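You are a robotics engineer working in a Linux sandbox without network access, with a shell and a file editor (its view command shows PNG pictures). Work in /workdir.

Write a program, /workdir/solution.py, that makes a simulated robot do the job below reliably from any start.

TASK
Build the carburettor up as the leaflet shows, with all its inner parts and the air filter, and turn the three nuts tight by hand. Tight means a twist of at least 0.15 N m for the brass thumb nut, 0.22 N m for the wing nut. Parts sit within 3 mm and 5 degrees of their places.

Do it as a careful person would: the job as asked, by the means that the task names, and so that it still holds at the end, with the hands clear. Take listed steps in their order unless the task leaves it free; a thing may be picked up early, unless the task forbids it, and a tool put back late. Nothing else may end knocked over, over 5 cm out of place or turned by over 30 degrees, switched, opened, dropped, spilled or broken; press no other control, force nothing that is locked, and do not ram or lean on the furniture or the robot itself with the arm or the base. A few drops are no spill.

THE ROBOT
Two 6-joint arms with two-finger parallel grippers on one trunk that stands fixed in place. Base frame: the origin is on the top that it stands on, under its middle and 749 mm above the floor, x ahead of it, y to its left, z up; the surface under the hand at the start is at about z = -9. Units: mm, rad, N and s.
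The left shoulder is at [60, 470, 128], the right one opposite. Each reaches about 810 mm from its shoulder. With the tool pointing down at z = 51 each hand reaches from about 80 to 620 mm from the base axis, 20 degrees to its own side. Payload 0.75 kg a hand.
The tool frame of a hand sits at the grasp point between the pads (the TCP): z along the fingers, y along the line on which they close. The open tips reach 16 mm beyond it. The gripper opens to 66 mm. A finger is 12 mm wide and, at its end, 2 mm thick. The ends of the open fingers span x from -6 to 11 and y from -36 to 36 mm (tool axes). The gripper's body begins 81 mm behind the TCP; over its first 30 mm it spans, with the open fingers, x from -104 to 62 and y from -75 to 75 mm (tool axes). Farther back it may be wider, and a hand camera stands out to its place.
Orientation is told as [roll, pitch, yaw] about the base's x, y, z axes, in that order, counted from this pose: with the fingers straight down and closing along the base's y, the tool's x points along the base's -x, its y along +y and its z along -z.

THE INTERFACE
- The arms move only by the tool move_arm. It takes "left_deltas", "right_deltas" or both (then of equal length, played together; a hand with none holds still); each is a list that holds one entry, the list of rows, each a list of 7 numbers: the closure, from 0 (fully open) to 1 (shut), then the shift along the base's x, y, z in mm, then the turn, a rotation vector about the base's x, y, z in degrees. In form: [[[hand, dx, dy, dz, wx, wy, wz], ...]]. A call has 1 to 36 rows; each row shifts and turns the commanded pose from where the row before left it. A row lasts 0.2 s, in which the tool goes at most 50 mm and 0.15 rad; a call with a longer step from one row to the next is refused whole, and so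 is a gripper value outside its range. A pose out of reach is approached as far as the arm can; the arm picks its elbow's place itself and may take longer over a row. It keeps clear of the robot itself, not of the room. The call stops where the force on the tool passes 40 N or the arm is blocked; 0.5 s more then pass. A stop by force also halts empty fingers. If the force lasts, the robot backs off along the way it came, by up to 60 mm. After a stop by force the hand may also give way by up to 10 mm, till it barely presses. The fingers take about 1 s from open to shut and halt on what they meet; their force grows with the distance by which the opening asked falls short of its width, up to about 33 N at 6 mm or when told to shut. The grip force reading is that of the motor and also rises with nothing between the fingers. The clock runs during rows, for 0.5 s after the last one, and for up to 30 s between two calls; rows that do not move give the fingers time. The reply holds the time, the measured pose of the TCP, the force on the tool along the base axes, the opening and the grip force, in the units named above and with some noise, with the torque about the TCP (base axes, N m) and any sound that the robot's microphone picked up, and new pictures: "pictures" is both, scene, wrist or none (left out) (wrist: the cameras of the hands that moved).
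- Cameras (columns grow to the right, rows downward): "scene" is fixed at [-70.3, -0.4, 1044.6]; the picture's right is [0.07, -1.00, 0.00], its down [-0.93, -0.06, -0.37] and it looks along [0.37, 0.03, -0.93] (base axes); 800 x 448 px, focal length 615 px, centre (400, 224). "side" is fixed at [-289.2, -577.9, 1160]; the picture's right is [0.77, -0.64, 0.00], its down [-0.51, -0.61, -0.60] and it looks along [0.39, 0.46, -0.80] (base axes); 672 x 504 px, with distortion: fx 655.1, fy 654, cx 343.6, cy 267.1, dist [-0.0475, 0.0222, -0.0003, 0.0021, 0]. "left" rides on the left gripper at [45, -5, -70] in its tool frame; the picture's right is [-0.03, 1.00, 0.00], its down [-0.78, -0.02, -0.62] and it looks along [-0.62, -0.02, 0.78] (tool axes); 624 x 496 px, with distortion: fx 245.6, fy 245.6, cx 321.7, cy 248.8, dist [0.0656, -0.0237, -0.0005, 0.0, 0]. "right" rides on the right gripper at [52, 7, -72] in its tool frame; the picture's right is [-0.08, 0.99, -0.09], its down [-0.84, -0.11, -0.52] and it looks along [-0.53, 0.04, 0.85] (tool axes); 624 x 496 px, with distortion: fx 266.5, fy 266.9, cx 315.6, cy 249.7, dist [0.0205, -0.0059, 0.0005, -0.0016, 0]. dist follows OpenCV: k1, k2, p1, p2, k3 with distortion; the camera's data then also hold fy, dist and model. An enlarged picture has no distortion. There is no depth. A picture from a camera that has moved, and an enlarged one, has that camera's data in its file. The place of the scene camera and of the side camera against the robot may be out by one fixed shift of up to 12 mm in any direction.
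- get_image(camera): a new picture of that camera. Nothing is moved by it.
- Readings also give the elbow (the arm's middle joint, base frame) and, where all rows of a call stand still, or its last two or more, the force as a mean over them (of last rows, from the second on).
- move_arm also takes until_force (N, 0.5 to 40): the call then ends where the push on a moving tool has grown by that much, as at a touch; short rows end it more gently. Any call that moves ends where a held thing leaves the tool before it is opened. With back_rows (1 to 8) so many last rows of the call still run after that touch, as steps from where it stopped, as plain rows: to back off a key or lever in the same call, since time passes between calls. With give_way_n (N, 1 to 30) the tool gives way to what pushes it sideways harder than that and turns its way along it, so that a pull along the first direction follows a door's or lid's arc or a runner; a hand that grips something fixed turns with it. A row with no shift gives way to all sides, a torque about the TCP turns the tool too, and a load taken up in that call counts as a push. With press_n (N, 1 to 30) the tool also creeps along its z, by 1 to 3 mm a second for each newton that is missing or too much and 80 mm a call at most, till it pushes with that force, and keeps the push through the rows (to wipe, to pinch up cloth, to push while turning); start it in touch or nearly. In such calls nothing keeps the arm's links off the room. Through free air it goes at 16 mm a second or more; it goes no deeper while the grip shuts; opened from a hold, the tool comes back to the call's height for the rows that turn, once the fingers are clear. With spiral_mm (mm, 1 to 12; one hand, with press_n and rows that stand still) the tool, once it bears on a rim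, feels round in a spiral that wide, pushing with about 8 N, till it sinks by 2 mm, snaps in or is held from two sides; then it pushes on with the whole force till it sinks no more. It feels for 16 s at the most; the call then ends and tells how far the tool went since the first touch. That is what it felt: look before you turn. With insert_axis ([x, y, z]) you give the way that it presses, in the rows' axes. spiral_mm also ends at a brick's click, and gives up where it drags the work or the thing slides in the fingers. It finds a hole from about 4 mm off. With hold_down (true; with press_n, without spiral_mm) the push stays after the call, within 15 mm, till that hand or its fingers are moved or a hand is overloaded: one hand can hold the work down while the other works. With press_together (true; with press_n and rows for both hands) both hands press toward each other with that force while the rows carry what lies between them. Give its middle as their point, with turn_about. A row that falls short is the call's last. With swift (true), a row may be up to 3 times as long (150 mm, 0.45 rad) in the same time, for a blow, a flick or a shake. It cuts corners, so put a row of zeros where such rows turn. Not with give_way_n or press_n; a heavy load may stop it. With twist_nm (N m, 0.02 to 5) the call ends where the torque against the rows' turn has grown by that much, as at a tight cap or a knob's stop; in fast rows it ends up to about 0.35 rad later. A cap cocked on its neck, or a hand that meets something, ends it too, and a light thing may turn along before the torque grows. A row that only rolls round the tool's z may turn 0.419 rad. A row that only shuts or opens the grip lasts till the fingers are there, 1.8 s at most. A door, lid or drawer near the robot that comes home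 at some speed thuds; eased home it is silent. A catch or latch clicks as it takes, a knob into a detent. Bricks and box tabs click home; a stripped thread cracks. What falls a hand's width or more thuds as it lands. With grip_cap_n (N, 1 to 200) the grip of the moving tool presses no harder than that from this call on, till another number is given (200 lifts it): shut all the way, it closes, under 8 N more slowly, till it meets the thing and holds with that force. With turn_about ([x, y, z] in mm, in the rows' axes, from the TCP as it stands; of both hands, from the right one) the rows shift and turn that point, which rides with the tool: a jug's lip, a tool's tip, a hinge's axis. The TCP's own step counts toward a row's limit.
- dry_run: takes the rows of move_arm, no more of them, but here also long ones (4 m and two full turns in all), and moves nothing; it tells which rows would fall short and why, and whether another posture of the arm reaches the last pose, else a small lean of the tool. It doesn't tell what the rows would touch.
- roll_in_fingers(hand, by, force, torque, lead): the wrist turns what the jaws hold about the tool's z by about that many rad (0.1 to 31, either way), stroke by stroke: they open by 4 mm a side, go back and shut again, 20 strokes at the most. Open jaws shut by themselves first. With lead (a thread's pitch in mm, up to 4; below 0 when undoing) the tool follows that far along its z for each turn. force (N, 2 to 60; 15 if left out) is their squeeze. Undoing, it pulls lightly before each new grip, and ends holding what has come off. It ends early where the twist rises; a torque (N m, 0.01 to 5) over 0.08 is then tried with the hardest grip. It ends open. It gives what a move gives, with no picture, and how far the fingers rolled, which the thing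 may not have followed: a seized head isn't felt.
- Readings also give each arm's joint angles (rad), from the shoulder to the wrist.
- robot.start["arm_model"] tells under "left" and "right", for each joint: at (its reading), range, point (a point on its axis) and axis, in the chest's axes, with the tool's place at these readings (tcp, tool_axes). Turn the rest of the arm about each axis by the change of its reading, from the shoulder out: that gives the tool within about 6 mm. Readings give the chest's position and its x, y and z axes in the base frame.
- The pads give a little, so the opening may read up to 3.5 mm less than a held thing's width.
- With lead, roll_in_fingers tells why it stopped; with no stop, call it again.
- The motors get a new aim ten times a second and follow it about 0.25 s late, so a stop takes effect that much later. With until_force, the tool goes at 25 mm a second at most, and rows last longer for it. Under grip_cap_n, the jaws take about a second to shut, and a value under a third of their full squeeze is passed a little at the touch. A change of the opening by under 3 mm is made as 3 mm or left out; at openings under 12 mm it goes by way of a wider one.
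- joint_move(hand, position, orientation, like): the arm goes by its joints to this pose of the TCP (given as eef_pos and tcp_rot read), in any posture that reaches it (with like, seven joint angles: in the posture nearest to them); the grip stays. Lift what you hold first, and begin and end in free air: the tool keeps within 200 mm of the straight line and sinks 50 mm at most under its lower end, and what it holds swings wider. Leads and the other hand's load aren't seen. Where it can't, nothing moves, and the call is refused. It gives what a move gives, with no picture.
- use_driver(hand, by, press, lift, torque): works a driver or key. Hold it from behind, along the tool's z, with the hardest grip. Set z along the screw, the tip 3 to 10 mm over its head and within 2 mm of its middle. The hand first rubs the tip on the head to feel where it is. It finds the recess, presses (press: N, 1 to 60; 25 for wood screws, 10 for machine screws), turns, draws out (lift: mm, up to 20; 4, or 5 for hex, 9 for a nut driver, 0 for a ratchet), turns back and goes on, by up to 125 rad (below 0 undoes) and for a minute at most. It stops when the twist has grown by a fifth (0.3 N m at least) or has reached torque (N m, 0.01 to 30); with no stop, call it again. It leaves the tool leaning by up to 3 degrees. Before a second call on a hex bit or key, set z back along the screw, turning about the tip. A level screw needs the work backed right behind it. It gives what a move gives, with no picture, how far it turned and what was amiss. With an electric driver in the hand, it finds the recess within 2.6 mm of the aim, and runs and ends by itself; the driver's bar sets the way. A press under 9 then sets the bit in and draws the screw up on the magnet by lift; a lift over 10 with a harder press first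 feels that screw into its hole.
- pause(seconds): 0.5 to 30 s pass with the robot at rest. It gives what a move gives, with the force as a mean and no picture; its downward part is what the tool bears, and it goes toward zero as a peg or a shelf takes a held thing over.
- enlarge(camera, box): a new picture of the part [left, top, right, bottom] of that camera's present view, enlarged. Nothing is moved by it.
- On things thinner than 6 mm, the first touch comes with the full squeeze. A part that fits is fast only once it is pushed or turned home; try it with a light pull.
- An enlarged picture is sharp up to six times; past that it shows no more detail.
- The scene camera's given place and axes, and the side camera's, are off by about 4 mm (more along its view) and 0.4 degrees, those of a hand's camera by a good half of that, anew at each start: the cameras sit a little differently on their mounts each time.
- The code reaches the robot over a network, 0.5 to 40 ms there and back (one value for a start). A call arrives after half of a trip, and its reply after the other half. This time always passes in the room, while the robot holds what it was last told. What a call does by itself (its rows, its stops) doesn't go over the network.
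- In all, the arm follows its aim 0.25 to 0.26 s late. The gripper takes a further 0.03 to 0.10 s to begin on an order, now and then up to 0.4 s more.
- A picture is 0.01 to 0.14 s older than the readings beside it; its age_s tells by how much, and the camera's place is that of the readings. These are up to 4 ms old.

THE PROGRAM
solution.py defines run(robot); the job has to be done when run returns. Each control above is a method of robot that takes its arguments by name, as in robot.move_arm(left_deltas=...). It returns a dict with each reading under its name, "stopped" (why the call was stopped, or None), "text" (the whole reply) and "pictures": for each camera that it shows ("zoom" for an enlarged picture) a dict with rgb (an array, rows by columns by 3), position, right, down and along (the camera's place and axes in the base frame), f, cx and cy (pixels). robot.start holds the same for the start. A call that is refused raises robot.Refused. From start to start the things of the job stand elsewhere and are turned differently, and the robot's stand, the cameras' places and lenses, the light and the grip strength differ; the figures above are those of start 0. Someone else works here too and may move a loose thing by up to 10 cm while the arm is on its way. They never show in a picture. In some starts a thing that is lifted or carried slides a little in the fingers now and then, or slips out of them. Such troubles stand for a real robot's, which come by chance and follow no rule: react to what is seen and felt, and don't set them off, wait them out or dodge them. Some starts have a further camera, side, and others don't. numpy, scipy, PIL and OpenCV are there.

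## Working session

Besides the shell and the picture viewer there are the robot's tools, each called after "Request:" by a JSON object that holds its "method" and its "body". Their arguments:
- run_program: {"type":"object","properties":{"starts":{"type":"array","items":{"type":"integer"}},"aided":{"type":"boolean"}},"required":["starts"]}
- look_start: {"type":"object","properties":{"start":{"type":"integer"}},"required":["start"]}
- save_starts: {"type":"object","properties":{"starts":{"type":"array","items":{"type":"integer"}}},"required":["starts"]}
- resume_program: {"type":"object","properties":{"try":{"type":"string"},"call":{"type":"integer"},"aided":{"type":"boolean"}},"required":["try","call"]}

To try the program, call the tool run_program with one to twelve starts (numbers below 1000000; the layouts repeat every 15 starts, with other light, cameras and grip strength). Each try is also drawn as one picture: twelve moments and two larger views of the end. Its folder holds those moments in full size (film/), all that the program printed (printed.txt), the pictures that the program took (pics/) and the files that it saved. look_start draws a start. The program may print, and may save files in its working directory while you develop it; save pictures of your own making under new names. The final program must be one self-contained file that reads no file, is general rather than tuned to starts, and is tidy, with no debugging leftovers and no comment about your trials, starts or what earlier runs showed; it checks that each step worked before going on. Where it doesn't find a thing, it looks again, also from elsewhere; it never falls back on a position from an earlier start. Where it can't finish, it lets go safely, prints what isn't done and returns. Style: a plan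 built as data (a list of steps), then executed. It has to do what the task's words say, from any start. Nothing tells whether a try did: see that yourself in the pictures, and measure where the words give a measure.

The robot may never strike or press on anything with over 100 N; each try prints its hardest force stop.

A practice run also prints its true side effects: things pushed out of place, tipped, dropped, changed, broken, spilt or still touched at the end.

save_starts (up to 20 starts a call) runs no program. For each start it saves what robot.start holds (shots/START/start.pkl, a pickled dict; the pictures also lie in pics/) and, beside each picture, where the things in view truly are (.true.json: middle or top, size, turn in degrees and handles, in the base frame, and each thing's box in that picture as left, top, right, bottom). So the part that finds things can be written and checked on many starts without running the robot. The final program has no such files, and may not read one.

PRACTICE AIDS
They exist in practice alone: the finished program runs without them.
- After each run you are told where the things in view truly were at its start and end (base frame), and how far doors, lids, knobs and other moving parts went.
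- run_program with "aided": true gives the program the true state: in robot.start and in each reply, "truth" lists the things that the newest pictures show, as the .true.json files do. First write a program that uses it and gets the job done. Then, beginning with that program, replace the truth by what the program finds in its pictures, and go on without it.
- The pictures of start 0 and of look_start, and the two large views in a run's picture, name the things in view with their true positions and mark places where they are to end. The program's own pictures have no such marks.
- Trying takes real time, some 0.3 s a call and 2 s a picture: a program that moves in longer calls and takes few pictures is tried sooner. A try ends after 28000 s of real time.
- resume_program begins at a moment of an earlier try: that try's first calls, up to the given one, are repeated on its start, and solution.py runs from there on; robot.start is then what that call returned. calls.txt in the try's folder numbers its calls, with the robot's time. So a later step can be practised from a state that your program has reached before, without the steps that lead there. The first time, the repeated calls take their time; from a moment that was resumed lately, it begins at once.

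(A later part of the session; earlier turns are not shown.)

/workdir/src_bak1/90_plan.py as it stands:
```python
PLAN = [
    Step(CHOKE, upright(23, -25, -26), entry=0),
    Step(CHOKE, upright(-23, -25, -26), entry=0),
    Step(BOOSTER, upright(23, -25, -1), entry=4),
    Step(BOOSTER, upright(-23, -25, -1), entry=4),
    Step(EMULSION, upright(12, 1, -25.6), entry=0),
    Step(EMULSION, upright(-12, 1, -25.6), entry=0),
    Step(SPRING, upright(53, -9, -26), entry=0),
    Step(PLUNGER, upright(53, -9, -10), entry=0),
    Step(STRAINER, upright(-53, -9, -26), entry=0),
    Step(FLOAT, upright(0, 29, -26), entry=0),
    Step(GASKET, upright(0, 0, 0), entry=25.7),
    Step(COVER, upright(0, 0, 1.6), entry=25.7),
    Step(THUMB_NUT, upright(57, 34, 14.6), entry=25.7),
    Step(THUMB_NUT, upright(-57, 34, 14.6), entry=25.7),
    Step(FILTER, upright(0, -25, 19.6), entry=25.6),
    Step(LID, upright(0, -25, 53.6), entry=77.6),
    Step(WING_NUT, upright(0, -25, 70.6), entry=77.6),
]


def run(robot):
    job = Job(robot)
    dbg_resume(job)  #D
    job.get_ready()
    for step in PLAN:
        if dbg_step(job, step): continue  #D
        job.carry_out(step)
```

```bash
cd /workdir && cat src/80_job.py src/90_plan.py
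```

```text
# ---------------------------------------------------------------------------------------------
# The job: taking each part and seating it
# ---------------------------------------------------------------------------------------------

TRIES = 6
TRIES = 3  #D
SEEN = 0.38
THREAD_START = 4.0
WRIST_END = 2.7


@dataclass
class Step:
    """A part, its seat on another part, and how deep it goes in from where it begins to enter."""
    kind: Kind
    on: Kind
    seat: np.ndarray
    depth: float


def correction(kind, goal, frame):
    """The least change that makes a part at frame look as it would at goal."""
    lean = turn_between(frame[:3, 2], goal[:3, 2])
    spin = yaw_of(inverse(nudged(frame, np.r_[0, 0, 0, lean])) @ goal)
    spin = 0 if kind.turns == ROUND else wrap(spin * kind.turns) / kind.turns
    return np.r_[goal[:3, 3] - frame[:3, 3], lean + spin * goal[:3, 2]]


class Job(Scout):
    def __init__(self, robot):
        super().__init__(robot)
        self.last_seen, self.has_fallen = None, False

    def lose(self, thing, fallen=True):
        """Notes that a part is no longer where it was."""
        self.bench.loose = [one for one in self.bench.loose if one is not thing]
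        self.last_seen, self.has_fallen = thing.frame, fallen

    def width(self, grip):
        return grip.width * self.bench.scale

    def height(self, step, frame):
        return frame[2, 3] - self.bench.seat(step)[2, 3]

    def still_holds(self, arm):
        arm.read(self.robot.pause(seconds=1.5))
        return arm.holds(self.width(arm.load.grip))

    # Taking a part

    def find(self, step):
        """A loose part for the step: the one that went astray, else the one that is best known."""
        bench = self.bench
        near, self.last_seen = self.last_seen, None
        known = sorted((one for one in bench.loose if one.kind is step.kind), key=attrgetter("likeness"))
        while near is None and known:
            thing = known.pop()
            if thing.likeness > SURE or self.confirm(thing):
                return thing
            bench.loose.remove(thing)
        thing = self.trace(step, near) if near is not None and self.has_fallen else None
        thing = thing or self.search(step, None if near is None else near[:3, 3])
        bench.loose.append(replace(thing, likeness=IN_USE))
        return bench.loose[-1]

    def inspect(self, arm, thing, radius):
        """Measures a loose thing with a hand's camera, and tells whether it is there."""
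        bench, solid = self.bench, self.bench.solid(thing.kind)
        picture = bench.look(arm.side, bench.middle(thing), solid.radius + radius + 8)
        others = [(bench.solid(one.kind), one.frame) for one in bench.loose if one.kind is RACK]
        frames = spun(thing.frame, thing.kind, min(0.8, 0.6 * radius / solid.radius))
        found = locate(solid, frames, [picture], radius, [radius, radius, 1.5, 0.02, 0.02, 0.3],
                       others + [bench.assembly], step=max(1.0, radius / 10))
        dbg_pic(picture, [(solid, found.frame)], f"inspect {thing.kind.name} {found.support:.2f} {difference(found.frame, thing.frame) * [1, 1, 1, 57, 57, 57]}")  #D
        if found.support > 0.4:
            thing.frame = found.frame
        return found.support > 0.4

    def pick(self, thing, arm, grip, tool):
        bench, kind = self.bench, thing.kind
        width, above = self.width(grip), hover_height(bench, thing, tool)
        bench.failed_grasps.append(tool)
        arm.closure = max(0.0, 1 - (width + 30) / WIDE_OPEN)
        self.go(arm, raised(tool, above + 25), tool)
        for radius, height in (12, above - 8), (3, 0):
            before = thing.frame
            if not self.inspect(arm, thing, radius):
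                self.lose(thing, fallen=thing.likeness == IN_USE)
                raise Mishap(f"the {kind.name} is not where it was")
            tool = nudged(before, correction(kind, thing.frame, before)) @ inverse(before) @ tool
            if height:
                arm.settle(raised(tool, height), 1.5)
        arm.open_to(width + 2 * grip.room)
        arm.settle(tool, 0.5)
        dbg("  at grip", arm.side, apply(inverse(arm.tool), tool[:3, 3]), level=2)  #D
        bench.loose.remove(thing)
        arm.load = Thing(kind, inverse(arm.tool) @ thing.frame, grip=grip)
        arm.shut(kind.squeeze)
        dbg("  shut", arm.gap, "of", width)  #D
        if not arm.holds(width):
            raise Mishap(f"the fingers missed the {kind.name}")
        arm.rise(25 if thing.frame[2, 3] < bench.level + 30 else 40)
        bench.failed_grasps.clear()

    def put_down(self, arm, places):
        """Sets the held part on the bench, at the best of these places."""
        bench, load = self.bench, arm.load
        tool = plan_stopover(bench, places, arm, load.grip, inverse(load.frame))[1]
        if tool is None:
            raise Mishap(f"there is no place to put the {load.kind.name} down")
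        dbg("  put down at", tool[:3, 3], "lean", lean_of(tool @ load.frame) / DEG, "hand", lean_of(tool @ FINGERS_DOWN) / DEG)  #D
        self.go(arm, raised(tool, 40), tool)
        arm.slide(raised(tool, 12))
        arm.slide(raised(tool, -3), CREEP, free=False)
        thing = Thing(load.kind, arm.tool @ load.frame, IN_USE)
        if lean_of(thing.frame) < 5 * DEG:
            thing.frame = upright(*thing.frame[:2, 3], bench.level, yaw_of(thing.frame))
            bench.loose.append(thing)
        else:
            self.lose(thing)
        self.let_go(arm)

    def let_go(self, arm):
        load, arm.load = arm.load, None
        height = hover_height(self.bench, Thing(load.kind, arm.tool @ load.frame), arm.tool)
        arm.relax()
        arm.open_to(max(self.width(load.grip), arm.gap) + RELEASE)
        arm.rise(height)
        arm.open_to(WIDE_OPEN)

    def fetch(self, step):
        """Gets the step's part into a hand that can seat it, if need be by way of the bench.

        Returns that arm, or None if the part turns out to have fallen into its seat.
        """
        bench, seating = self.bench, partial(plan_place, self.bench, step)
        for _ in range(4):
            arm = next((one for one in bench.arms.values() if one.load), None)
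            if not arm:
                thing = self.find(step)
                if not step.kind.twist and self.sits(step, thing):
                    return None
                plan = (plan_grasp(bench, thing, seating)[1]
                        or plan_grasp(bench, thing, partial(plan_stopover, bench, stopovers(bench, step)))[1])
                if not plan:
                    self.lose(thing)
                    break
                arm = plan[0]
                self.pick(thing, *plan)
                dbg_drop(self, arm, step, "lift")  #D
            if arm.load.likeness and seating(arm, arm.load.grip, inverse(arm.load.frame))[0] < NEVER:
                return arm
            self.put_down(arm, stopovers(bench, step))
        raise Mishap(f"no hand can bring the {step.kind.name} to its seat")

    # Seating a part

    def post_watcher(self, arm, point, tools):
        """Has the other hand look at the point from the side, clear of these poses of the tool."""
        bench, watcher = self.bench, self.bench.other(arm)
        obstacles = bench.obstacles(watcher) + [(BULK, tool) for tool in tools]
        heading = heading_to(watcher.side, point)
        options = [(abs(turn) + back / 100 + up / 100 - tilt, viewpoint(point, heading + turn, back, up, tilt))
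                   for turn in (0, 0.3, -0.3, 0.6, -0.6) for back in (250, 280, 310, 350)
                   for up in (120, 160) for tilt in (0.1, 0.35, 0.6)]
        ahead = apply(inverse(bench.camera_frame(watcher.side)), point)
        if norm(ahead[:2]) < 0.3 * ahead[2] and ahead[2] < 380:
            options.append((0, watcher.tool))
        cost, tool = cheapest([(cost + strain(watcher.side, tool), tool) for cost, tool in options],
                              lambda tool: crowding(clearance(bench, obstacles, [tool], WIDE_OPEN) - 20, 20))
        dbg("  watcher", cost, tool[:3, 3] if cost < NEVER else "", level=2)  #D
        if cost == NEVER:
            self.park(watcher)
            return [arm.side] + bench.fixed
        if norm(difference(tool, watcher.tool)) > 1:
            watcher.closure = 0.0
            travel(bench, watcher, tool)
        return [arm.side, watcher.side]

    def measure_load(self, arm, cameras, radius):
        """Where the held part is, from pictures that show it together with the body."""
        bench, load = self.bench, arm.load
        solid, frame = bench.solid(load.kind), arm.tool @ load.frame
        if not arm.holds(self.width(load.grip)):
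            raise Mishap(f"the {load.kind.name} has left the fingers")
        pictures = bench.looks_at_body(cameras, frame[:3, 3], solid.radius + 25, [(solid, frame)])
        frame = arm.tool @ load.frame
        found = locate(solid, spun(frame, load.kind, 1.6 * radius / solid.radius), pictures, radius,
                       [radius] * 3 + [0.015 * radius] * 2 + [0.1], [bench.assembly], rise=radius, step=0.7)
        if found.support < 0.45:
            swung = [arm.tool @ pose((3, 0, 12), (0, angle, 0)) @ pose((-3, 0, -12)) @ load.frame
                     for angle, in lattice((0.4, 0.1))]
            found = max(found, locate(solid, swung, pictures, 10, [10] * 3 + [0.1] * 3, [bench.assembly], rise=12),
                        key=attrgetter("support"))
        for picture in pictures: dbg_pic(picture, [(solid, found.frame), bench.assembly], f"load {found.support:.2f} {difference(found.frame, frame) * [1, 1, 1, 57, 57, 57]}", level=2)  #D
        if found.support < 0.33:
            load.likeness = 0
            raise Mishap(f"the {load.kind.name} is not in the fingers as it was")
        load.frame, load.likeness = inverse(arm.tool) @ found.frame, found.support
        return found.frame

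    def line_up(self, arm, cameras, step):
        """Brings the held part just above its seat. Small corrections are damped more each time."""
        bench, kind = self.bench, step.kind
        for attempt in range(8):
            frame = self.measure_load(arm, cameras, 2 if attempt else 5)
            change = correction(kind, raised(bench.seat(step), step.depth * bench.scale + 4), frame)
            change[5] *= not kind.twist
            dbg("  line up", change * [1, 1, 1, 57, 57, 57], "support", arm.load.likeness)  #D
            aside = norm(change[:2]) + abs(change[5]) * bench.solid(kind).radius / kind.turns ** 2
            error = max(aside, abs(change[2]) / 5, 15 * norm(change[3:5]))
            gain = 1 if error > 2 else 1 / (1 + 0.4 * attempt)
            if gain * error < 0.3:
                break
            arm.settle(nudged(frame, gain * change) @ inverse(arm.load.frame), 0.25)

    def lower(self, arm, cameras, step):
        """Lowers the part into its seat as far as the fingers can follow. Tells whether it went in."""
        bench, load, kind = self.bench, arm.load, step.kind
        depth = step.depth * bench.scale
        self.line_up(arm, cameras, step)
        tool = raised(arm.tool, -self.height(step, arm.tool @ load.frame))
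        end = release_height(bench, [bench.assembly], tool, self.width(load.grip) + RELEASE)[0]
        enough = min(end + 3, depth - 2.3)
        for height in sorted({max(end, depth - 8), end}, reverse=True):
            left = arm.slide(raised(tool, height), CREEP, free=False)
            dbg("  down to", height, "left", left * [1, 1, 1, 57, 57, 57])  #D
            if left[2] < -4:
                break
        height = self.height(step, self.measure_load(arm, cameras, 4))
        dbg("  height", height, "enough", enough, load.likeness)  #D
        if height > enough and kind.squeeze == FIRM:
            if kind.push and height < depth - 1:
                arm.push(raised(arm.tool, -height), kind.push)
            else:
                arm.feel_for_hole()
            height = self.height(step, self.measure_load(arm, cameras, 4))
            dbg("  height after press", height, load.likeness, correction(kind, arm.tool @ load.frame, bench.seat(step)) * [1, 1, 1, 57, 57, 57])  #D
        if height > enough:
            arm.rise(depth + 6 - height, CREEP, free=False)
        return height <= enough

    def insert(self, arm, step):
        """Brings the held part into its seat. Returns the cameras that look on."""
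        bench, load = self.bench, arm.load
        seat = plan_place(bench, step, arm, load.grip, inverse(load.frame))[1]
        tool, depth = seat @ inverse(load.frame), step.depth * bench.scale
        tools = all_ways(tool, 8 if step.kind.twist else 1) + [raised(tool, depth + 40)]
        self.go(arm, raised(tool, depth + 35), *tools)
        cameras = self.post_watcher(arm, raised(seat, depth)[:3, 3], tools)
        try:
            arm.slide(raised(tool, depth + 16))
            dbg_drop(self, arm, step, "seat")  #D
            for _ in range(4):
                if (self.start_nut if step.kind.twist else self.lower)(arm, cameras, step):
                    return cameras
        except Mishap:
            if self.still_holds(arm):
                raise
            print(f"The {step.kind.name} has slipped out over its seat.")
            return cameras
        load.likeness = 0
        raise Mishap(f"the {step.kind.name} does not go in")

    def measure_seat(self, cameras, step, frames):
        """The part near these poses over its seat, and how it is off that seat."""
        bench, solid, seat = self.bench, self.bench.solid(step.kind), self.bench.seat(step)
        pictures = bench.looks_at_body(cameras, raised(seat, step.depth)[:3, 3], solid.radius + 25, [(solid, seat)])
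        found = max(locate(solid, frames, pictures, 1, [1, 1, 5, 0.05, 0.05, 0.1], [bench.assembly]),
                    fit(solid, bench.seat(step), pictures, [0.5, 0.5, 1, 0.03, 0.03, 0.1], 1, [bench.assembly]),
                    key=attrgetter("support"))
        off = correction(step.kind, found.frame, bench.seat(step))
        for picture in pictures: dbg_pic(picture, [(solid, found.frame)], f"seat {found.support:.2f} {off * [1, 1, 1, 57, 57, 57]}", level=1 + (picture is not pictures[0]))  #D
        return found, off

    def push_home(self, arm, kind, frame, height):
        """Presses on the top of a part with the tips of the shut fingers."""
        top = apply(frame, (0, 0, self.bench.solid(kind).skin[:, 2].max() + 4))
        start = arm.tool
        arm.shut(kind.squeeze)
        arm.settle(pose(top - apply(start, FINGERTIP)) @ start, 0.7)
        arm.push(raised(arm.tool, -4 - height), kind.push)
        arm.slide(start)
        arm.open_to(WIDE_OPEN)

    def sits(self, step, thing):
        """Tells whether the thing is in the step's seat. If so, it is part of the assembly from now on."""
        bench, seat = self.bench, self.bench.seat(step)
        off = correction(step.kind, thing.frame, seat)
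        if norm(off[:2]) > 3.5 or abs(off[2]) > 2.6 or norm(off[3:5 + (step.kind.turns == 1)]) > 4.5 * DEG:
            return False
        frame = inverse(bench.body) @ nudged(seat, off * (1, 1, 0, 0, 0, 1))
        bench.seated.append((step.kind, scaled(frame, 1 / bench.scale)))
        bench.loose = [one for one in bench.loose if one is not thing]
        return True

    def check_seat(self, arm, cameras, step):
        """Raises a Mishap unless the pictures show that the part sits."""
        kind, seat = step.kind, self.bench.seat(step)
        turns = ways_round(kind, 0.25) if kind.turns > 1 else [pose()]
        frames = [raised(seat, z) @ turn for z in np.arange(0, step.depth + 2, 2) for turn in turns]
        found, off = self.measure_seat(cameras, step, frames)
        for _ in range(2):
            if kind.push and found.support > SEEN and (off[2] > 1.2 or norm(off[3:5]) > 3 * DEG):
                self.push_home(arm, kind, found.frame, off[2])
                found, off = self.measure_seat(cameras, step, frames)
        if found.support < SEEN or not self.sits(step, Thing(kind, found.frame)):
            self.lose(Thing(kind, raised(seat, step.depth + 15)))
            raise Mishap(f"the {kind.name} is not seen in its seat")

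    # Turning a nut

    def start_nut(self, arm, cameras, step):
        """Sets the nut on its stud and gives it a first turn. A light pull tells whether it took."""
        top = step.depth * self.bench.scale
        arm.roll(-WRIST_END - arm.joints[5])
        self.line_up(arm, cameras, step)
        arm.rise(top - THREAD_START - 3 - self.height(step, arm.tool @ arm.load.frame), CREEP, free=False)
        height = self.height(step, self.measure_load(arm, cameras, 3))
        if height > top - 1.2:
            arm.feel_for_hole()
            arm.rise(-3, CREEP, free=False)
            height = self.height(step, self.measure_load(arm, cameras, 4))
        dbg("  on the stud", height - top, arm.load.likeness)  #D
        self.stroke(arm, step.kind.twist)
        arm.rise(7, CREEP, free=False)
        took = self.height(step, self.measure_load(arm, cameras, 5)) < min(height + 2, top - 1)
        dbg("  pulled", took, self.height(step, arm.tool @ arm.load.frame) - top, arm.load.likeness)  #D
        if not took:
            arm.rise(5, CREEP, free=False)
        return took

    def stroke(self, arm, twist):
        """Turns the held nut as far as the wrist goes. Tells whether it took the twist."""
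        torque = arm.roll(WRIST_END - arm.joints[5], 0.2, twist_nm=0.12)
        start = arm.tool
        dbg("  stroke", apply(inverse(self.bench.body), apply(arm.tool, (0, 0, 16))), arm.joints[5], arm.gap, "%.3f" % torque)  #D
        for _ in range(14):
            if arm.joints[5] > WRIST_END - 0.05 or norm(difference(arm.tool, start)[:2]) > 2:
                break
            torque = max(torque, arm.roll(0.06))
            dbg("    twist %.3f" % torque, arm.joints[5], difference(arm.tool, start)[:3], arm.gap)  #D
            if torque > twist + 0.09:
                break
        return torque > twist + 0.05

    def regrip(self, arm, cameras, step):
        """Lets the nut go, winds the wrist back and takes the nut again. Returns its height."""
        bench, load, kind = self.bench, arm.load, step.kind
        nut, seat = arm.tool @ load.frame, bench.seat(step)
        arm.relax()
        arm.open_to(2 * bench.solid(kind).skin[:, 0].max() + 11)
        arm.rise(7)
        arm.roll((WRIST_END + arm.joints[5]) % (2 * np.pi / kind.turns) - WRIST_END - arm.joints[5])
        nut = upright(*seat[:2, 3], np.clip(nut[2, 3], seat[2, 3], seat[2, 3] + step.depth), yaw_of(nut))
        frames = [raised(nut, z) @ turn for z in (-3, -1.5, 0, 1.5, 3) for turn in ways_round(kind, 0.25)]
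        found, off = self.measure_seat(cameras, step, frames)
        if found.support > SEEN:
            nut = upright(*seat[:2, 3], max(found.frame[2, 3], seat[2, 3]), yaw_of(found.frame))
        tools = [way @ next(holds(kind, bench.scale))[2] for way in all_ways(nut, kind.turns)]
        tool = min(tools, key=lambda one: (joints_for(arm.side, one)[5] + WRIST_END) % (2 * np.pi))
        arm.roll(arm.joints_at(tool)[5] - arm.joints[5])
        arm.settle(tool, 0.6)
        load.frame = inverse(arm.tool) @ nut
        arm.shut(FIRM)
        if not arm.holds(self.width(load.grip)):
            raise Mishap(f"the fingers missed the {kind.name}")
        return nut[2, 3] - seat[2, 3]

    def tighten(self, arm, cameras, step):
        """Runs the nut down its stud and turns it tight. One that binds early is first backed off."""
        mishaps = 0
        for _ in range(30):
            try:
                height = self.regrip(arm, cameras, step)
            except Mishap as mishap:
                dbg("MISHAP", mishap)  #D
                mishaps += 1
                if mishaps > 3:
                    raise mishap
                continue
            if self.stroke(arm, step.kind.twist):
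                if height < 3.5:
                    return
                arm.roll(-WRIST_END - arm.joints[5], 0.2)
        raise Mishap(f"the {step.kind.name} does not get tight")

    # The steps

    def recover(self):
        """After a mishap: notes a part that has left the fingers, and frees that hand."""
        for arm in self.bench.arms.values():
            if arm.load and not self.still_holds(arm):
                self.lose(Thing(arm.load.kind, arm.tool @ arm.load.frame))
                dbg("  lost at", self.last_seen[:3, 3], arm.gap)  #D
                with suppress(Mishap):
                    self.let_go(arm)

    def carry_out(self, step):
        """Tells whether the step could be done."""
        for _ in range(TRIES):
            try:
                if arm := self.fetch(step):
                    cameras = self.insert(arm, step)
                    if step.kind.twist:
                        self.tighten(arm, cameras, step)
                    self.let_go(arm)
                    self.check_seat(arm, cameras, step)
                return True
            except Mishap as mishap:
                print(f"Trouble: {mishap}.")
                dbg("MISHAP", mishap)  #D
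                self.recover()
        return False

    def clear_hands(self):
        """Stands a part that is still held on the bench, and takes both hands away."""
        bench = self.bench
        for arm in sorted(bench.arms.values(), key=lambda one: not one.load):
            with suppress(Mishap):
                if arm.load:
                    spots = bench.free_spots(bench.solid(arm.load.kind).radius + 10)
                    self.put_down(arm, [(norm(spot - arm.tool[:3, 3]), Thing(arm.load.kind, pose(spot, bench.body[:3, :3])))
                                        for spot in spots])
                self.park(arm)


PLAN = [
    Step(CHOKE, on=BODY, seat=upright(23, -25, -26), depth=26),
    Step(CHOKE, on=BODY, seat=upright(-23, -25, -26), depth=26),
    Step(BOOSTER, on=BODY, seat=upright(23, -25, -1), depth=5),
    Step(BOOSTER, on=BODY, seat=upright(-23, -25, -1), depth=5),
    Step(EMULSION, on=BODY, seat=upright(12, 1, -26), depth=26),
    Step(EMULSION, on=BODY, seat=upright(-12, 1, -26), depth=26),
    Step(SPRING, on=BODY, seat=upright(53, -9, -26), depth=26),
    Step(PLUNGER, on=BODY, seat=upright(53, -9, -10), depth=10),
    Step(STRAINER, on=BODY, seat=upright(-53, -9, -26), depth=26),
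    Step(FLOAT, on=BODY, seat=upright(0, 29, -26), depth=26),
    Step(GASKET, on=BODY, seat=upright(0, 0, 0), depth=25.7),
    Step(COVER, on=BODY, seat=upright(0, 0, 1.6), depth=24.1),
    Step(THUMB_NUT, on=BODY, seat=upright(57, 34, 13.5), depth=12.2),
    Step(THUMB_NUT, on=BODY, seat=upright(-57, 34, 13.5), depth=12.2),
    Step(FILTER, on=COVER, seat=upright(0, -25, 17), depth=5),
    Step(LID, on=COVER, seat=upright(0, -25, 50.5), depth=25.7),
    Step(WING_NUT, on=COVER, seat=upright(0, -25, 67.3), depth=8.9),
]


def run(robot):
    job, steps = Job(robot), list(PLAN)
    if dbg_resume(job): Job.get_ready = lambda self: None  #D
    steps = steps[FIRST:]  #D
    try:
        job.get_ready()
        while steps:
            if dbg_step(job, steps[0]): return  #D
            if not job.carry_out(steps[0]):
                if DROPS: dbg("FAILED"); job.clear_hands(); job.last_seen = None; steps.pop(0); continue  #D
                break
            steps.pop(0)
        job.clear_hands()
    except Mishap as mishap:
        print(f"Trouble: {mishap}.")
    print("Not done: " + ", ".join(step.kind.name for step in steps) + "." if steps else "The carburettor is built up.")
    dbg("RESULT", len(steps), "left")  #D
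```

```bash
cd /workdir && cat src/60_bench.py src/70_planning.py
```

```text
# ---------------------------------------------------------------------------------------------
# The bench: what stands where, and the looks that tell it
# ---------------------------------------------------------------------------------------------

POSSIBLE, SURE, IN_USE = 0.25, 0.55, 2.0
STOCK = {FILTER: 1, LID: 1, GASKET: 1, COVER: 1, RACK: 1, BOOSTER: 2, CHOKE: 2, STRAINER: 1,
         THUMB_NUT: 2, FLOAT: 1, WING_NUT: 1}
POLE = Solid([tube(-20, 45, 55), tube(0, 700, 32)])
ARM_BASE = Solid([Prism(-20, 12, Outline(150, 102, x=-48)), tube(0, 85, 72), tube(0, 170, 50)])
BULK = Solid([Prism(-200, -81, Outline(83, 75, x=-21)), Prism(-100, -56, Outline(24, 34, x=60)),
              Prism(-81, 16, Outline(22, 50, x=4))])


@dataclass(eq=False)
class Thing:
    """A loose part; the frame of one that is held is given in the tool's frame."""
    kind: Kind
    frame: np.ndarray
    likeness: float = 1.0
    grip: Grip = None


class Bench:
    def __init__(self, robot):
        self.robot = robot
        self.lenses = robot.start["pictures"]
        self.fixed = [name for name in ("scene", "side") if name in self.lenses]
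        self.calibration = Calibration(robot.start)
        self.arms = {side: Arm(robot, side, self.calibration) for side in SHOULDERS}
        self.loose, self.seated = [], [(BODY, pose())]
        self.leaflet, self.bare_spots, self.failed_grasps, self.solids = [], [], [], {}
        self.fixtures = [(POLE, pose())] + [(ARM_BASE, upright(*place[:2])) for place in SHOULDERS.values()]

    @property
    def body(self):
        return self.calibration.body

    @property
    def scale(self):
        return round(self.calibration.scale, 3)

    @property
    def level(self):
        return self.body[2, 3] - BODY.levels[0] * self.scale

    def solid(self, kind):
        if (kind, self.scale) not in self.solids:
            self.solids[kind, self.scale] = Solid(kind.prisms, self.scale)
        return self.solids[kind, self.scale]

    @property
    def assembly(self):
        """The body with the parts that are seated, and its pose."""
        prisms = [prism for kind, frame in self.seated for prism in moved(kind.prisms, frame)]
        return Solid(prisms, self.scale), self.body

    def seat(self, step):
        return self.body @ scaled(dict(self.seated)[step.on] @ step.seat, self.scale)

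    def middle(self, thing):
        return apply(thing.frame, self.solid(thing.kind).middle)

    def other(self, arm):
        return next(one for one in self.arms.values() if one is not arm)

    def things(self, but=None):
        """The solid and the pose of all that is known to stand on the bench."""
        loose = [(self.solid(one.kind), one.frame) for one in self.loose if one is not but]
        return loose + self.fixtures + self.leaflet + [self.assembly]

    def obstacles(self, arm):
        return self.things() + [(BULK, self.other(arm).tool)]

    def room(self, points):
        """How far each point is from the things that stand on the bench."""
        return np.min([solid.distance(frame, points) for solid, frame in self.things()], axis=0)

    # Pictures

    def camera_frame(self, camera):
        mount = self.calibration.mount(camera)
        return self.arms[camera].tool @ mount if camera in self.arms else mount

    def enlarged(self, camera, corner, size):
        box = np.rint(np.r_[corner, corner + size]).astype(int).tolist()
        return self.robot.enlarge(camera=camera, box=box)["pictures"]["zoom"]

    def picture(self, camera, corner, size, pieces):
        """This part of a camera's view with the fingers masked, taken in so many pieces a side."""
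        data = self.enlarged(camera, corner, size)
        if pieces > 1:
            piece = size / (pieces - 0.2)
            data = stitched(data, [self.enlarged(camera, corner + (size - piece) * k / (pieces - 1), piece)
                                   for k in np.ndindex(pieces, pieces)])
        picture = Picture(data, self.camera_frame(camera))
        for arm in self.arms.values():
            for finger in apply(arm.tool, Hand(arm.gap).fingers):
                for section in range(3):
                    picture.mask(finger[section:section + 2].reshape(-1, 3))
        return picture

    def look(self, camera, point, radius, pieces=1):
        """An enlarged picture of what lies within the radius of the point."""
        whole = Picture(self.lenses[camera], self.camera_frame(camera))
        size = whole.size * np.clip(2 * radius * whole.pixels_per_mm(point) / whole.size[1], 1 / 6, 1)
        corner = np.clip(whole.project(point) - size / 2, 0, whole.size - size)
        return self.picture(camera, corner, size, pieces)

    def overview(self, camera):
        """All that the camera sees, in one sharp picture."""
        return self.picture(camera, np.zeros(2), np.array(self.lenses[camera]["rgb"].shape[1::-1]), 3)

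    def body_in(self, picture, doubt, others):
        solid, body = self.assembly
        doubts = [doubt] * 3 + [doubt / 200] * 3
        frames = [body @ upright(yaw=yaw) for yaw, in lattice((doubt / 140, 0.04))]
        found = locate(solid, frames, [picture], 2 * doubt, doubts, others, step=max(1.0, doubt / 6))
        for reach in (8, 5, 3) if doubt > 3 else ():
            again = fit(solid, found.frame, [picture], doubts, reach, others)
            found = again if again.support > found.support - 0.02 else found
        return found

    def look_at_body(self, camera, point, radius, doubt=1.5, others=(), pieces=1):
        """A look in which the body is measured, for the calibration and for the camera's pose."""
        picture = self.look(camera, point, radius, pieces)
        found = self.body_in(picture, doubt, others)
        if found.support < 0.55:
            found = max(found, self.body_in(picture, doubt + 5, others), key=attrgetter("support"))
        solid, body = self.assembly  #D
        dbg_pic(picture, [(solid, found.frame)], f"{camera} body {found.support:.2f} {difference(found.frame, body) * [1, 1, 1, 57, 57, 57]}", level=2)  #D
        if found.support < 0.35:
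            return picture
        arm = self.arms.get(camera)
        if found.support > 0.6:
            self.calibration.add(camera, picture, found, *((arm.joints, arm.moment) if arm else ()))
            if self.calibration.surprise > 25: dbg("  surprise", camera, self.calibration.surprise)  #D
        picture.from_body = inverse(found.frame) @ picture.frame
        return picture

    def looks_at_body(self, cameras, point, radius, others, pieces=1):
        """Looks that are placed by the body in them; if none shows it, they keep their own poses."""
        pictures = [self.look_at_body(camera, point, radius, others=others, pieces=pieces) for camera in cameras]
        placed = [picture for picture in pictures if picture.from_body is not None]
        for picture in placed:
            picture.frame = self.body @ picture.from_body
        return placed or pictures

    def look_at_fingers(self, arm):
        """Ties a hand's camera to its fingers."""
        picture = self.look(arm.side, apply(arm.tool, (3, 0, 4)), 40)
        picture.masked[:] = 0
        found = locate(Hand(arm.gap), [arm.tool], [picture], 5, [3] * 3 + [0.004] * 3, rise=6)
        dbg_pic(picture, [(Hand(arm.gap), found.frame)], f"fingers {found.support:.2f} {apply(inverse(arm.tool), found.frame[:3, 3])}")  #D
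        return found.support > 0.45 and self.calibration.add(arm.side, picture, found, fingers=True)

    # Finding things

    def find_body(self, pictures):
        area = at_height(lattice((300, 2.5), (400, 2.5)) + (250, 0), -5)
        found = [one for picture in pictures for one in candidates(picture, BODY, USUAL_SCALE, area, 12)]
        score, frame = max(found, key=itemgetter(0), default=(0, None))
        dbg("body", score, frame[:3, 3], yaw_of(frame) / DEG)  #D
        if score > 0.35:
            self.calibration.begin(upright(*frame[:3, 3], yaw_of(frame)))
        return score > 0.35

    def find_leaflet(self, pictures):
        """The leaflet stands behind the body and leans back; its foot is where the paper begins."""
        xs, ys, feet = np.arange(-400, 400, 5.0), np.arange(140, 400, 5.0), []
        ground = raised(self.body, self.level - self.body[2, 3])
        grid = apply(ground, np.stack(np.meshgrid(xs, ys, [0]), -1))
        for picture in pictures:
            paper = np.uint8(picture.share(grid, "paper") > 0.5)
            paper = cv2.morphologyEx(paper, cv2.MORPH_OPEN, np.ones((1, 41)), borderValue=0)
            rows = np.flatnonzero(paper.any(1))
            if len(rows) and rows[0] > 4:
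                feet.append((ys[rows[0]] - 5, *xs[paper[rows[0]:rows[0] + 4].any(0)][[0, -1]]))
        if feet:
            foot, left, right = max(feet, key=lambda one: min(one[2] - one[1], 380) - one[0])
            board = Prism(0, 300, Outline((right - left) / 2 + 10, 60, y=60))
            self.leaflet = [(Solid([board]), ground @ pose(((left + right) / 2, foot, 0), (-20 * DEG, 0, 0)))]
        dbg("leaflet", feet)  #D

    def free_area(self, picture):
        """Points on the bench within reach that the picture shows."""
        area = at_height(lattice((400, 2.5), (640, 2.5)) + (200, 0), self.level)
        area = area[np.min([norm(area - place, axis=1) for place in SHOULDERS.values()], axis=0) < 640]
        area = area[picture.cells(picture.project(area))[2] & (norm(area[:, :2], axis=1) > 55)]
        for solid, frame in [(Solid([Prism(-60, 25, DECK)], self.scale), self.body)] + self.leaflet:
            area = area[~solid.hides(frame, picture, area + (0, 0, 20))]
        return area

    def survey(self, pictures, kind, areas):
        """Where the pictures may show parts of this kind that aren't known yet, likeliest first."""
        found = []
        for picture, area in zip(pictures, areas):
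            for thing in self.loose:
                if thing.likeness > SURE:
                    corner = self.solid(thing.kind).skin.max(0) - self.solid(thing.kind).middle
                    local = apply(inverse(thing.frame), area) - self.solid(thing.kind).middle
                    area = area[Outline(*corner[:2], corner[:2].min()).distance(local) > 2]
            found += [Thing(kind, frame, score) for score, frame in candidates(picture, kind, self.scale, area)]
        places = np.array([self.middle(thing) for thing in found])
        best = peaks([thing.likeness - POSSIBLE for thing in found], places, 6, self.solid(kind).radius)
        return [found[k] for k in best]

    def blots(self, picture, area, kind):
        """Points where the bench shows something unknown that has this kind's colour and size."""
        solid, patches = self.solid(kind), area[:, None] + at_height(lattice((3, 3), (3, 3)), 0)
        shares = picture.share(patches, kind.colours) - picture.share(patches, "green")
        area, shares = area[shares > 0.35], shares[shares > 0.35]
        for other, frame in self.things():
            shares[other.hides(frame, picture, area, 6)] = 0
        return area[peaks(shares * on_bench(picture, area, solid.radius + 12) - 0.3, area, 3, 60)]

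    def fallen(self, kind, frame, pictures, seat):
        """The likeliest pose in the pictures of a part that has fallen from the frame."""
        solid = self.solid(kind)
        middle, step, reach = apply(frame, solid.middle), 2.4 + solid.radius / 50, 110 - solid.radius
        half = max(middle[2] - self.level, 0) / 2 + 10
        places = lattice((reach, step), (reach, step), (half, step)) + (*middle[:2], self.level + half)
        room = np.minimum(self.room(places), places[:, 2] - self.level)
        places = places[(room > -4) & (room < solid.radius + 3)]
        around = places[:, None] + 0.5 * solid.radius * lattice((1, 1), (1, 1), (1, 1))
        places = places[np.mean([picture.share(around, kind.colours) > 0 for picture in pictures], axis=0) > 0.5]
        twins = [one.frame for one in self.loose if one.kind is kind]
        twins += [self.body @ scaled(place, self.scale) for one, place in self.seated if one is kind]
        others = [(other, place) for other, place in self.things() if other.distance(place, [middle])[0] < 120]

        def odds(place):
            """How well this pose goes with the part's colour and with the things that are known."""
            core = apply(place, solid.core)
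            if any(norm(apply(twin - place, solid.middle)) < 8 for twin in twins):
                return 0.0
            overlap = np.maximum(np.maximum(-self.room(core), self.level - core[:, 2]), 0).mean()
            share = np.mean([picture.share(core, kind.colours) for picture in pictures])
            return min(1.0, 0.5 + share) / (1 + overlap ** 2)

        scores, frames = zip(*tumbled_poses(kind, solid, pictures, np.r_[places, [middle]], yaw_of(frame), step), (0, seat))
        marks = np.array([np.r_[apply(place, solid.middle), place[:3, 2] * solid.radius] for place in frames])
        starts = [frames[k] for k in peaks(np.multiply(scores, list(map(odds, frames))), marks, 16, 8)]
        found = []
        for start in starts + [seat]:
            turns = ways_round(kind, 0.25) if kind.turns > 1 else [pose()]
            place = locate(solid, [start @ turn for turn in turns], pictures, 2, [4] * 3 + [0.2] * 3, others, 3, 2).frame
            place = fit(solid, place, pictures, [4] * 3 + [0.2] * 3, 2, others).frame
            supports = [fit(solid, place, [picture], [1] * 3 + [0.03] * 3, 1, others).support for picture in pictures]
            found.append(Thing(kind, place, np.mean(supports) * odds(place)))
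        dbg("  fallen", kind.name, len(places), np.array([t.likeness for t in found]))  #D
        return max(found, key=attrgetter("likeness"))

    def free_spots(self, radius):
        """Bare points of the bench with nothing within the radius."""
        return self.bare_spots[self.room(self.bare_spots) > radius]

    def take_stock(self, pictures):
        areas = [self.free_area(picture) for picture in pictures]
        for kind, count in STOCK.items():
            found = self.survey(pictures, kind, areas)
            dbg(kind.name, [(round(t.likeness, 2), self.middle(t).round()) for t in found[:count + 1]])  #D
            self.loose += found[:count]
            if kind is RACK and found:
                self.loose += [Thing(part, found[0].frame @ scaled(slot, self.scale)) for part, slot in RACK_SLOTS]
        spots = at_height(lattice((180, 15), (300, 15)) + (280, 0), self.level)
        discs = spots[:, None] + at_height(lattice((25, 5), (25, 5)), 0)
        self.bare_spots = spots[np.any([picture.share(discs, "green") > 0.95 for picture in pictures], axis=0)]
        self.bare_spots = self.free_spots(25)
        dbg("bare", len(self.bare_spots))  #D
        for picture in pictures: dbg_pic(picture, [(self.solid(t.kind), t.frame) for t in self.loose] + self.fixtures + self.leaflet, "stock")  #D


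# ---------------------------------------------------------------------------------------------
# Planning: how to hold a part, where to look from and which way to go
# ---------------------------------------------------------------------------------------------

NEVER = np.inf
RELEASE = 8.0
TILTS = np.r_[0, np.outer([10, *range(20, 150, 8)], (-1, 1)).ravel()] * DEG


def crowding(distance, enough):
    return NEVER if distance < 0 else 3 * max(0, 1 - distance / enough) ** 2


def strain(side, tool):
    """The cost of a posture: it grows towards the arm's foot and the ends of its joints and reach."""
    joints = joints_for(side, tool)
    margin = np.minimum(joints - JOINT_RANGE[0], JOINT_RANGE[1] - joints).min()
    wrist, *knuckles = apply(tool, [(0, 0, -199.8), (0, 34, -46), (0, -34, -46)]) - SHOULDERS[side]
    if margin < 0.06 or norm(wrist) > 596:
        return NEVER
    return (crowding(norm(np.add(knuckles, (0, 0, 88)), axis=1).min() - 150, 30) + max(0, 0.25 - margin) * 12
            + max(0, norm(wrist) - 555) / 15 + 0.05 * joints[5] ** 2 + 0.3 * joints[3] ** 2)


def clearance(bench, obstacles, tools, gap, load=None):
    """The least distance, over these poses, of the hand and its load from obstacles and bench."""
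    near = Hand(gap).finger_skin
    if load:
        near = np.r_[near, apply(load.frame, bench.solid(load.kind).skin)]
    points = np.r_[near, Hand.CAMERA, Hand.BODY]
    margins = np.tile(np.where(np.arange(len(points)) < len(near), 0.0, 8.0), len(tools))
    points = np.concatenate([apply(tool, points) for tool in tools])
    least = 3 * (points[:, 2] - margins - bench.level + 3).min()
    for solid, frame in obstacles if least > -20 else ():
        least = min(least, (solid.distance(frame, points) - margins).min())
    return least


def cheapest(options, further_cost):
    """The best of the (cost, option) pairs, once the costly further cost is added."""
    best = (NEVER, None)
    for cost, option in sorted(options, key=itemgetter(0)):
        if cost >= best[0]:
            break
        best = min(best, (cost + further_cost(option), option), key=itemgetter(0))
    return best


def holds(kind, scale):
    """The ways to hold a part: cost, grip and the tool's pose in the part's frame."""
    for grip in kind.grips:
        centred = grip.x == grip.y == 0 and kind.turns % 2 == 0
        for flip in (0,) if centred else (0, np.pi):
            pinch = scaled(upright(grip.x, grip.y, grip.z, grip.yaw + flip), scale)
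            for tilt in TILTS[np.abs(TILTS) < kind.sway + 0.3]:
                slant = abs(np.sin(tilt))
                tip = pose((-3.4 * (slant if kind.twist else 1), 0, 3 * slant ** 3 - 16))
                yield (grip.cost + 2 * abs(tilt), grip,
                       raised(pinch, 5 * slant) @ pose(turn=(0, tilt, 0)) @ FINGERS_DOWN @ tip)


def all_ways(frame, turns):
    return [frame @ upright(yaw=2 * np.pi * k / turns) for k in range(turns)]


def hover_height(bench, thing, tool):
    """How far above this pose the open hand is clear of the thing."""
    return apply(thing.frame, bench.solid(thing.kind).skin)[:, 2].max() - apply(tool, FINGERTIP)[2] + 22


def plan_pick(bench, thing, arm, grip, hold):
    """Cost and pose of the tool for taking the thing with this hold, from above and with level jaws."""
    tools = [frame @ hold for frame in all_ways(thing.frame, thing.kind.turns)]
    ways = [(tool, raised(tool, hover_height(bench, thing, tool)))
            for tool in tools if tool[2, 2] < -0.55 and abs(tool[2, 1]) < 0.5]

    def further_cost(way):
        distance = clearance(bench, bench.things(but=thing), way, grip.width * bench.scale + 2 * grip.room)
        unlike = [norm(difference(way[0], tool) / (30, 30, 30, 0.3, 0.3, 0.6)) for tool in bench.failed_grasps]
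        return crowding(distance + 2, 14) + 8 * abs(way[0][2, 1]) + 7 * np.exp(-np.square(unlike)).sum()

    cost, way = cheapest([(max(strain(arm.side, low), strain(arm.side, raised(high, 30))), (low, high))
                          for low, high in ways], further_cost)
    return cost, way and way[0]


def release_height(bench, obstacles, tool, gap):
    """How far above this pose the fingers have to let go, and their clearance there."""
    for height in np.arange(0, 23, 1.5):
        distance = clearance(bench, obstacles, [raised(tool, height)], gap)
        if distance > 0.8:
            break
    return height, distance


def plan_place(bench, step, arm, grip, hold):
    """Cost and pose of the part, among those that look the same, for seating it with this hold."""
    gap, above = grip.width * bench.scale + RELEASE, step.depth * bench.scale + 30
    kind, obstacles = step.kind, bench.things()
    steepest = (8 if kind.twist else 40 if kind.push else 64) * DEG
    if lean_of(hold @ FINGERS_DOWN) > steepest or kind.twist and grip != kind.grips[0]:
        return NEVER, None

    def further_cost(frame):
        height, distance = release_height(bench, obstacles, frame @ hold, gap)
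        return height / 2 + crowding(distance, 6) if height < step.depth - 2.5 else NEVER

    return cheapest([(max(strain(arm.side, frame @ hold), strain(arm.side, raised(frame @ hold, above))), frame)
                     for frame in all_ways(bench.seat(step), kind.turns)], further_cost)


def plan_grasp(bench, thing, onward):
    """Cost and the best arm, grip and pose of the tool; onward(arm, grip, hold) plans what follows."""
    best = (NEVER, None)
    for cost, grip, hold in sorted(holds(thing.kind, bench.scale), key=itemgetter(0)):
        for arm in bench.arms.values():
            picking, tool = plan_pick(bench, thing, arm, grip, hold) if cost < best[0] else (NEVER, None)
            if cost + picking < best[0]:
                best = min(best, (cost + picking + onward(arm, grip, hold)[0], (arm, grip, tool)), key=itemgetter(0))
    if thing in bench.loose: dbg("  plan", thing.kind.name, best[0], *((best[1][0].side, joints_for(best[1][0].side, best[1][2]), "tilt", lean_of(best[1][2] @ FINGERS_DOWN) / DEG) if best[1] else ()))  #D
    return best


def leaning(solid, frame, angle):
    """Poses in which the solid, set down at the frame, leans by this angle to one side or another."""
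    turns = [way @ pose(turn=(angle, 0, 0)) for way in all_ways(pose(), 8)]
    return [raised(frame @ turn, -apply(turn, solid.skin)[:, 2].min()) for turn in turns]


def stopovers(bench, step):
    """Where and how to set a part down for a better grip, each with the cost of going on from there.

    Let go with a small lean, a part falls upright. One that can't be turned that far in one go
    is laid on its side, so that it can be taken at a slant from its top.
    """
    kind, solid = step.kind, bench.solid(step.kind)

    def feasible(frames, onward, most):
        places = ((plan_grasp(bench, Thing(kind, frame), onward)[0], frame) for frame in frames)
        return list(islice((place for place in places if place[0] < NEVER), most))

    spots = bench.free_spots(solid.radius + 18)
    nearness = 1 / np.max([norm(spots - place, axis=1) for place in SHOULDERS.values()], axis=0)
    frames = [pose(spots[k], bench.body[:3, :3]) for k in peaks(nearness, spots, 40, 45)]
    places = feasible((frame @ way for frame in frames for way in ways_round(kind, np.pi / 2)),
                      partial(plan_place, bench, step), 10)
    if kind.sway > 1.5:
        foot = solid.skin[solid.skin[:, 2] < 1, 0].max()
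        safe = min(0.65 * np.arctan2(foot, solid.middle[2]), 0.35)
        places += [(cost + 6, way) for cost, frame in places[::2] for way in leaning(solid, frame, safe)]
        places += feasible((way for frame in frames[:5] for way in leaning(solid, frame, 1.68)),
                           lambda arm, grip, hold: (20 if hold[2, 2] < -0.45 else NEVER, None), 16)
    return [(cost, Thing(kind, frame)) for cost, frame in places]


def plan_stopover(bench, places, arm, grip, hold):
    """Cost and pose of the tool for setting a part down at the best of these places."""
    cost, thing = cheapest(places, lambda one: plan_pick(bench, one, arm, grip, hold)[0])
    return cost, thing and plan_pick(bench, thing, arm, grip, hold)[1]


def viewpoint(point, heading, back, up, tilt):
    """The tool's pose with its camera so far behind and above the point, facing along heading."""
    return upright(*point, heading) @ pose((-back, 0, up), (0, -tilt, 0)) @ FINGERS_DOWN @ pose((-50, 0, 70))


def heading_to(side, point):
    return np.arctan2(*(point - SHOULDERS[side])[1::-1])


def joint_path(side, corners):
    """Rows of joint angles along the straight pieces between these postures."""
    path = []
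    for first, last in zip(corners, corners[1:]):
        tools = [tool_at(side, joints) for joints in np.linspace(first, last, 5)]
        changes = np.array([difference(b, a) for a, b in zip(tools, tools[1:])])
        rows = max(norm(changes[:, :3], axis=1).sum() / FAST, norm(changes[:, 3:], axis=1).sum() / 0.13)
        path += list(np.linspace(first, last, int(rows) + 2)[1:])
    return path


def lifted(side, joints, height, inward):
    """The posture with the tool at least so high and drawn towards the shoulder, or None."""
    tool = tool_at(side, np.clip(joints, JOINT_RANGE[0] + 0.07, JOINT_RANGE[1] - 0.07))
    outward = unit((tool[:3, 3] - SHOULDERS[side]) * (1, 1, 0))
    for shift in np.r_[0, 20, -20, 40, -40, 70, -70, 100, -100] + inward:
        moved_tool = pose(-shift * outward) @ raised(tool, max(0.0, height - tool[2, 3]))
        if strain(side, moved_tool) < NEVER:
            return joints_for(side, moved_tool)
    return None


def plan_route(bench, arm, goal):
    """The clearance and the joint path of a way up, across and down to the goal."""
    first, last = arm.joints + arm.offsets(arm.joints), joints_for(arm.side, goal)
    obstacles = bench.obstacles(arm)

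    def room(postures):
        return clearance(bench, obstacles, [tool_at(arm.side, one) for one in postures], arm.gap, arm.load)

    at_ends = min(room([first]), room([last]), 12) - 3
    far = norm(goal[:2, 3] - arm.tool[:2, 3]) > 40
    best = (-NEVER, None)
    for inward in 0, 100, 200, -100:
        for height in 0, 100, 130, 160, 200, 250, 300:
            over = [lifted(arm.side, one, bench.level + max(height, 100 * far), inward) for one in (first, last)]
            up = [lifted(arm.side, one, bench.level + max(height, 100 * far), 0) for one in (first, last)]
            if any(one is None for one in over + up):
                continue
            across = [up[0], *over, up[1]] if inward else over
            spare = room(joint_path(arm.side, across) + across[:1]) - (22 if far else at_ends)
            path = joint_path(arm.side, [first, *across, last])
            if spare > best[0]:
                best = max(best, (min(spare, room(path) - at_ends), path), key=itemgetter(0))
            if best[0] >= 0:
                return best
    return best


def travel(bench, arm, goal, route=None):
    spare, path = route or plan_route(bench, arm, goal)
    dbg("  travel", arm.side, goal[:3, 3], "spare", spare, "rows", len(path or ()), level=2 if spare >= 0 else 1)  #D
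    if spare < -14:
        raise Mishap(f"the {arm.side} arm has no free way")
    offsets = np.linspace(arm.offsets(arm.joints), path[-1] - arm.joints_at(goal), len(path))
    arm.follow(path - offsets, careful=False)
```

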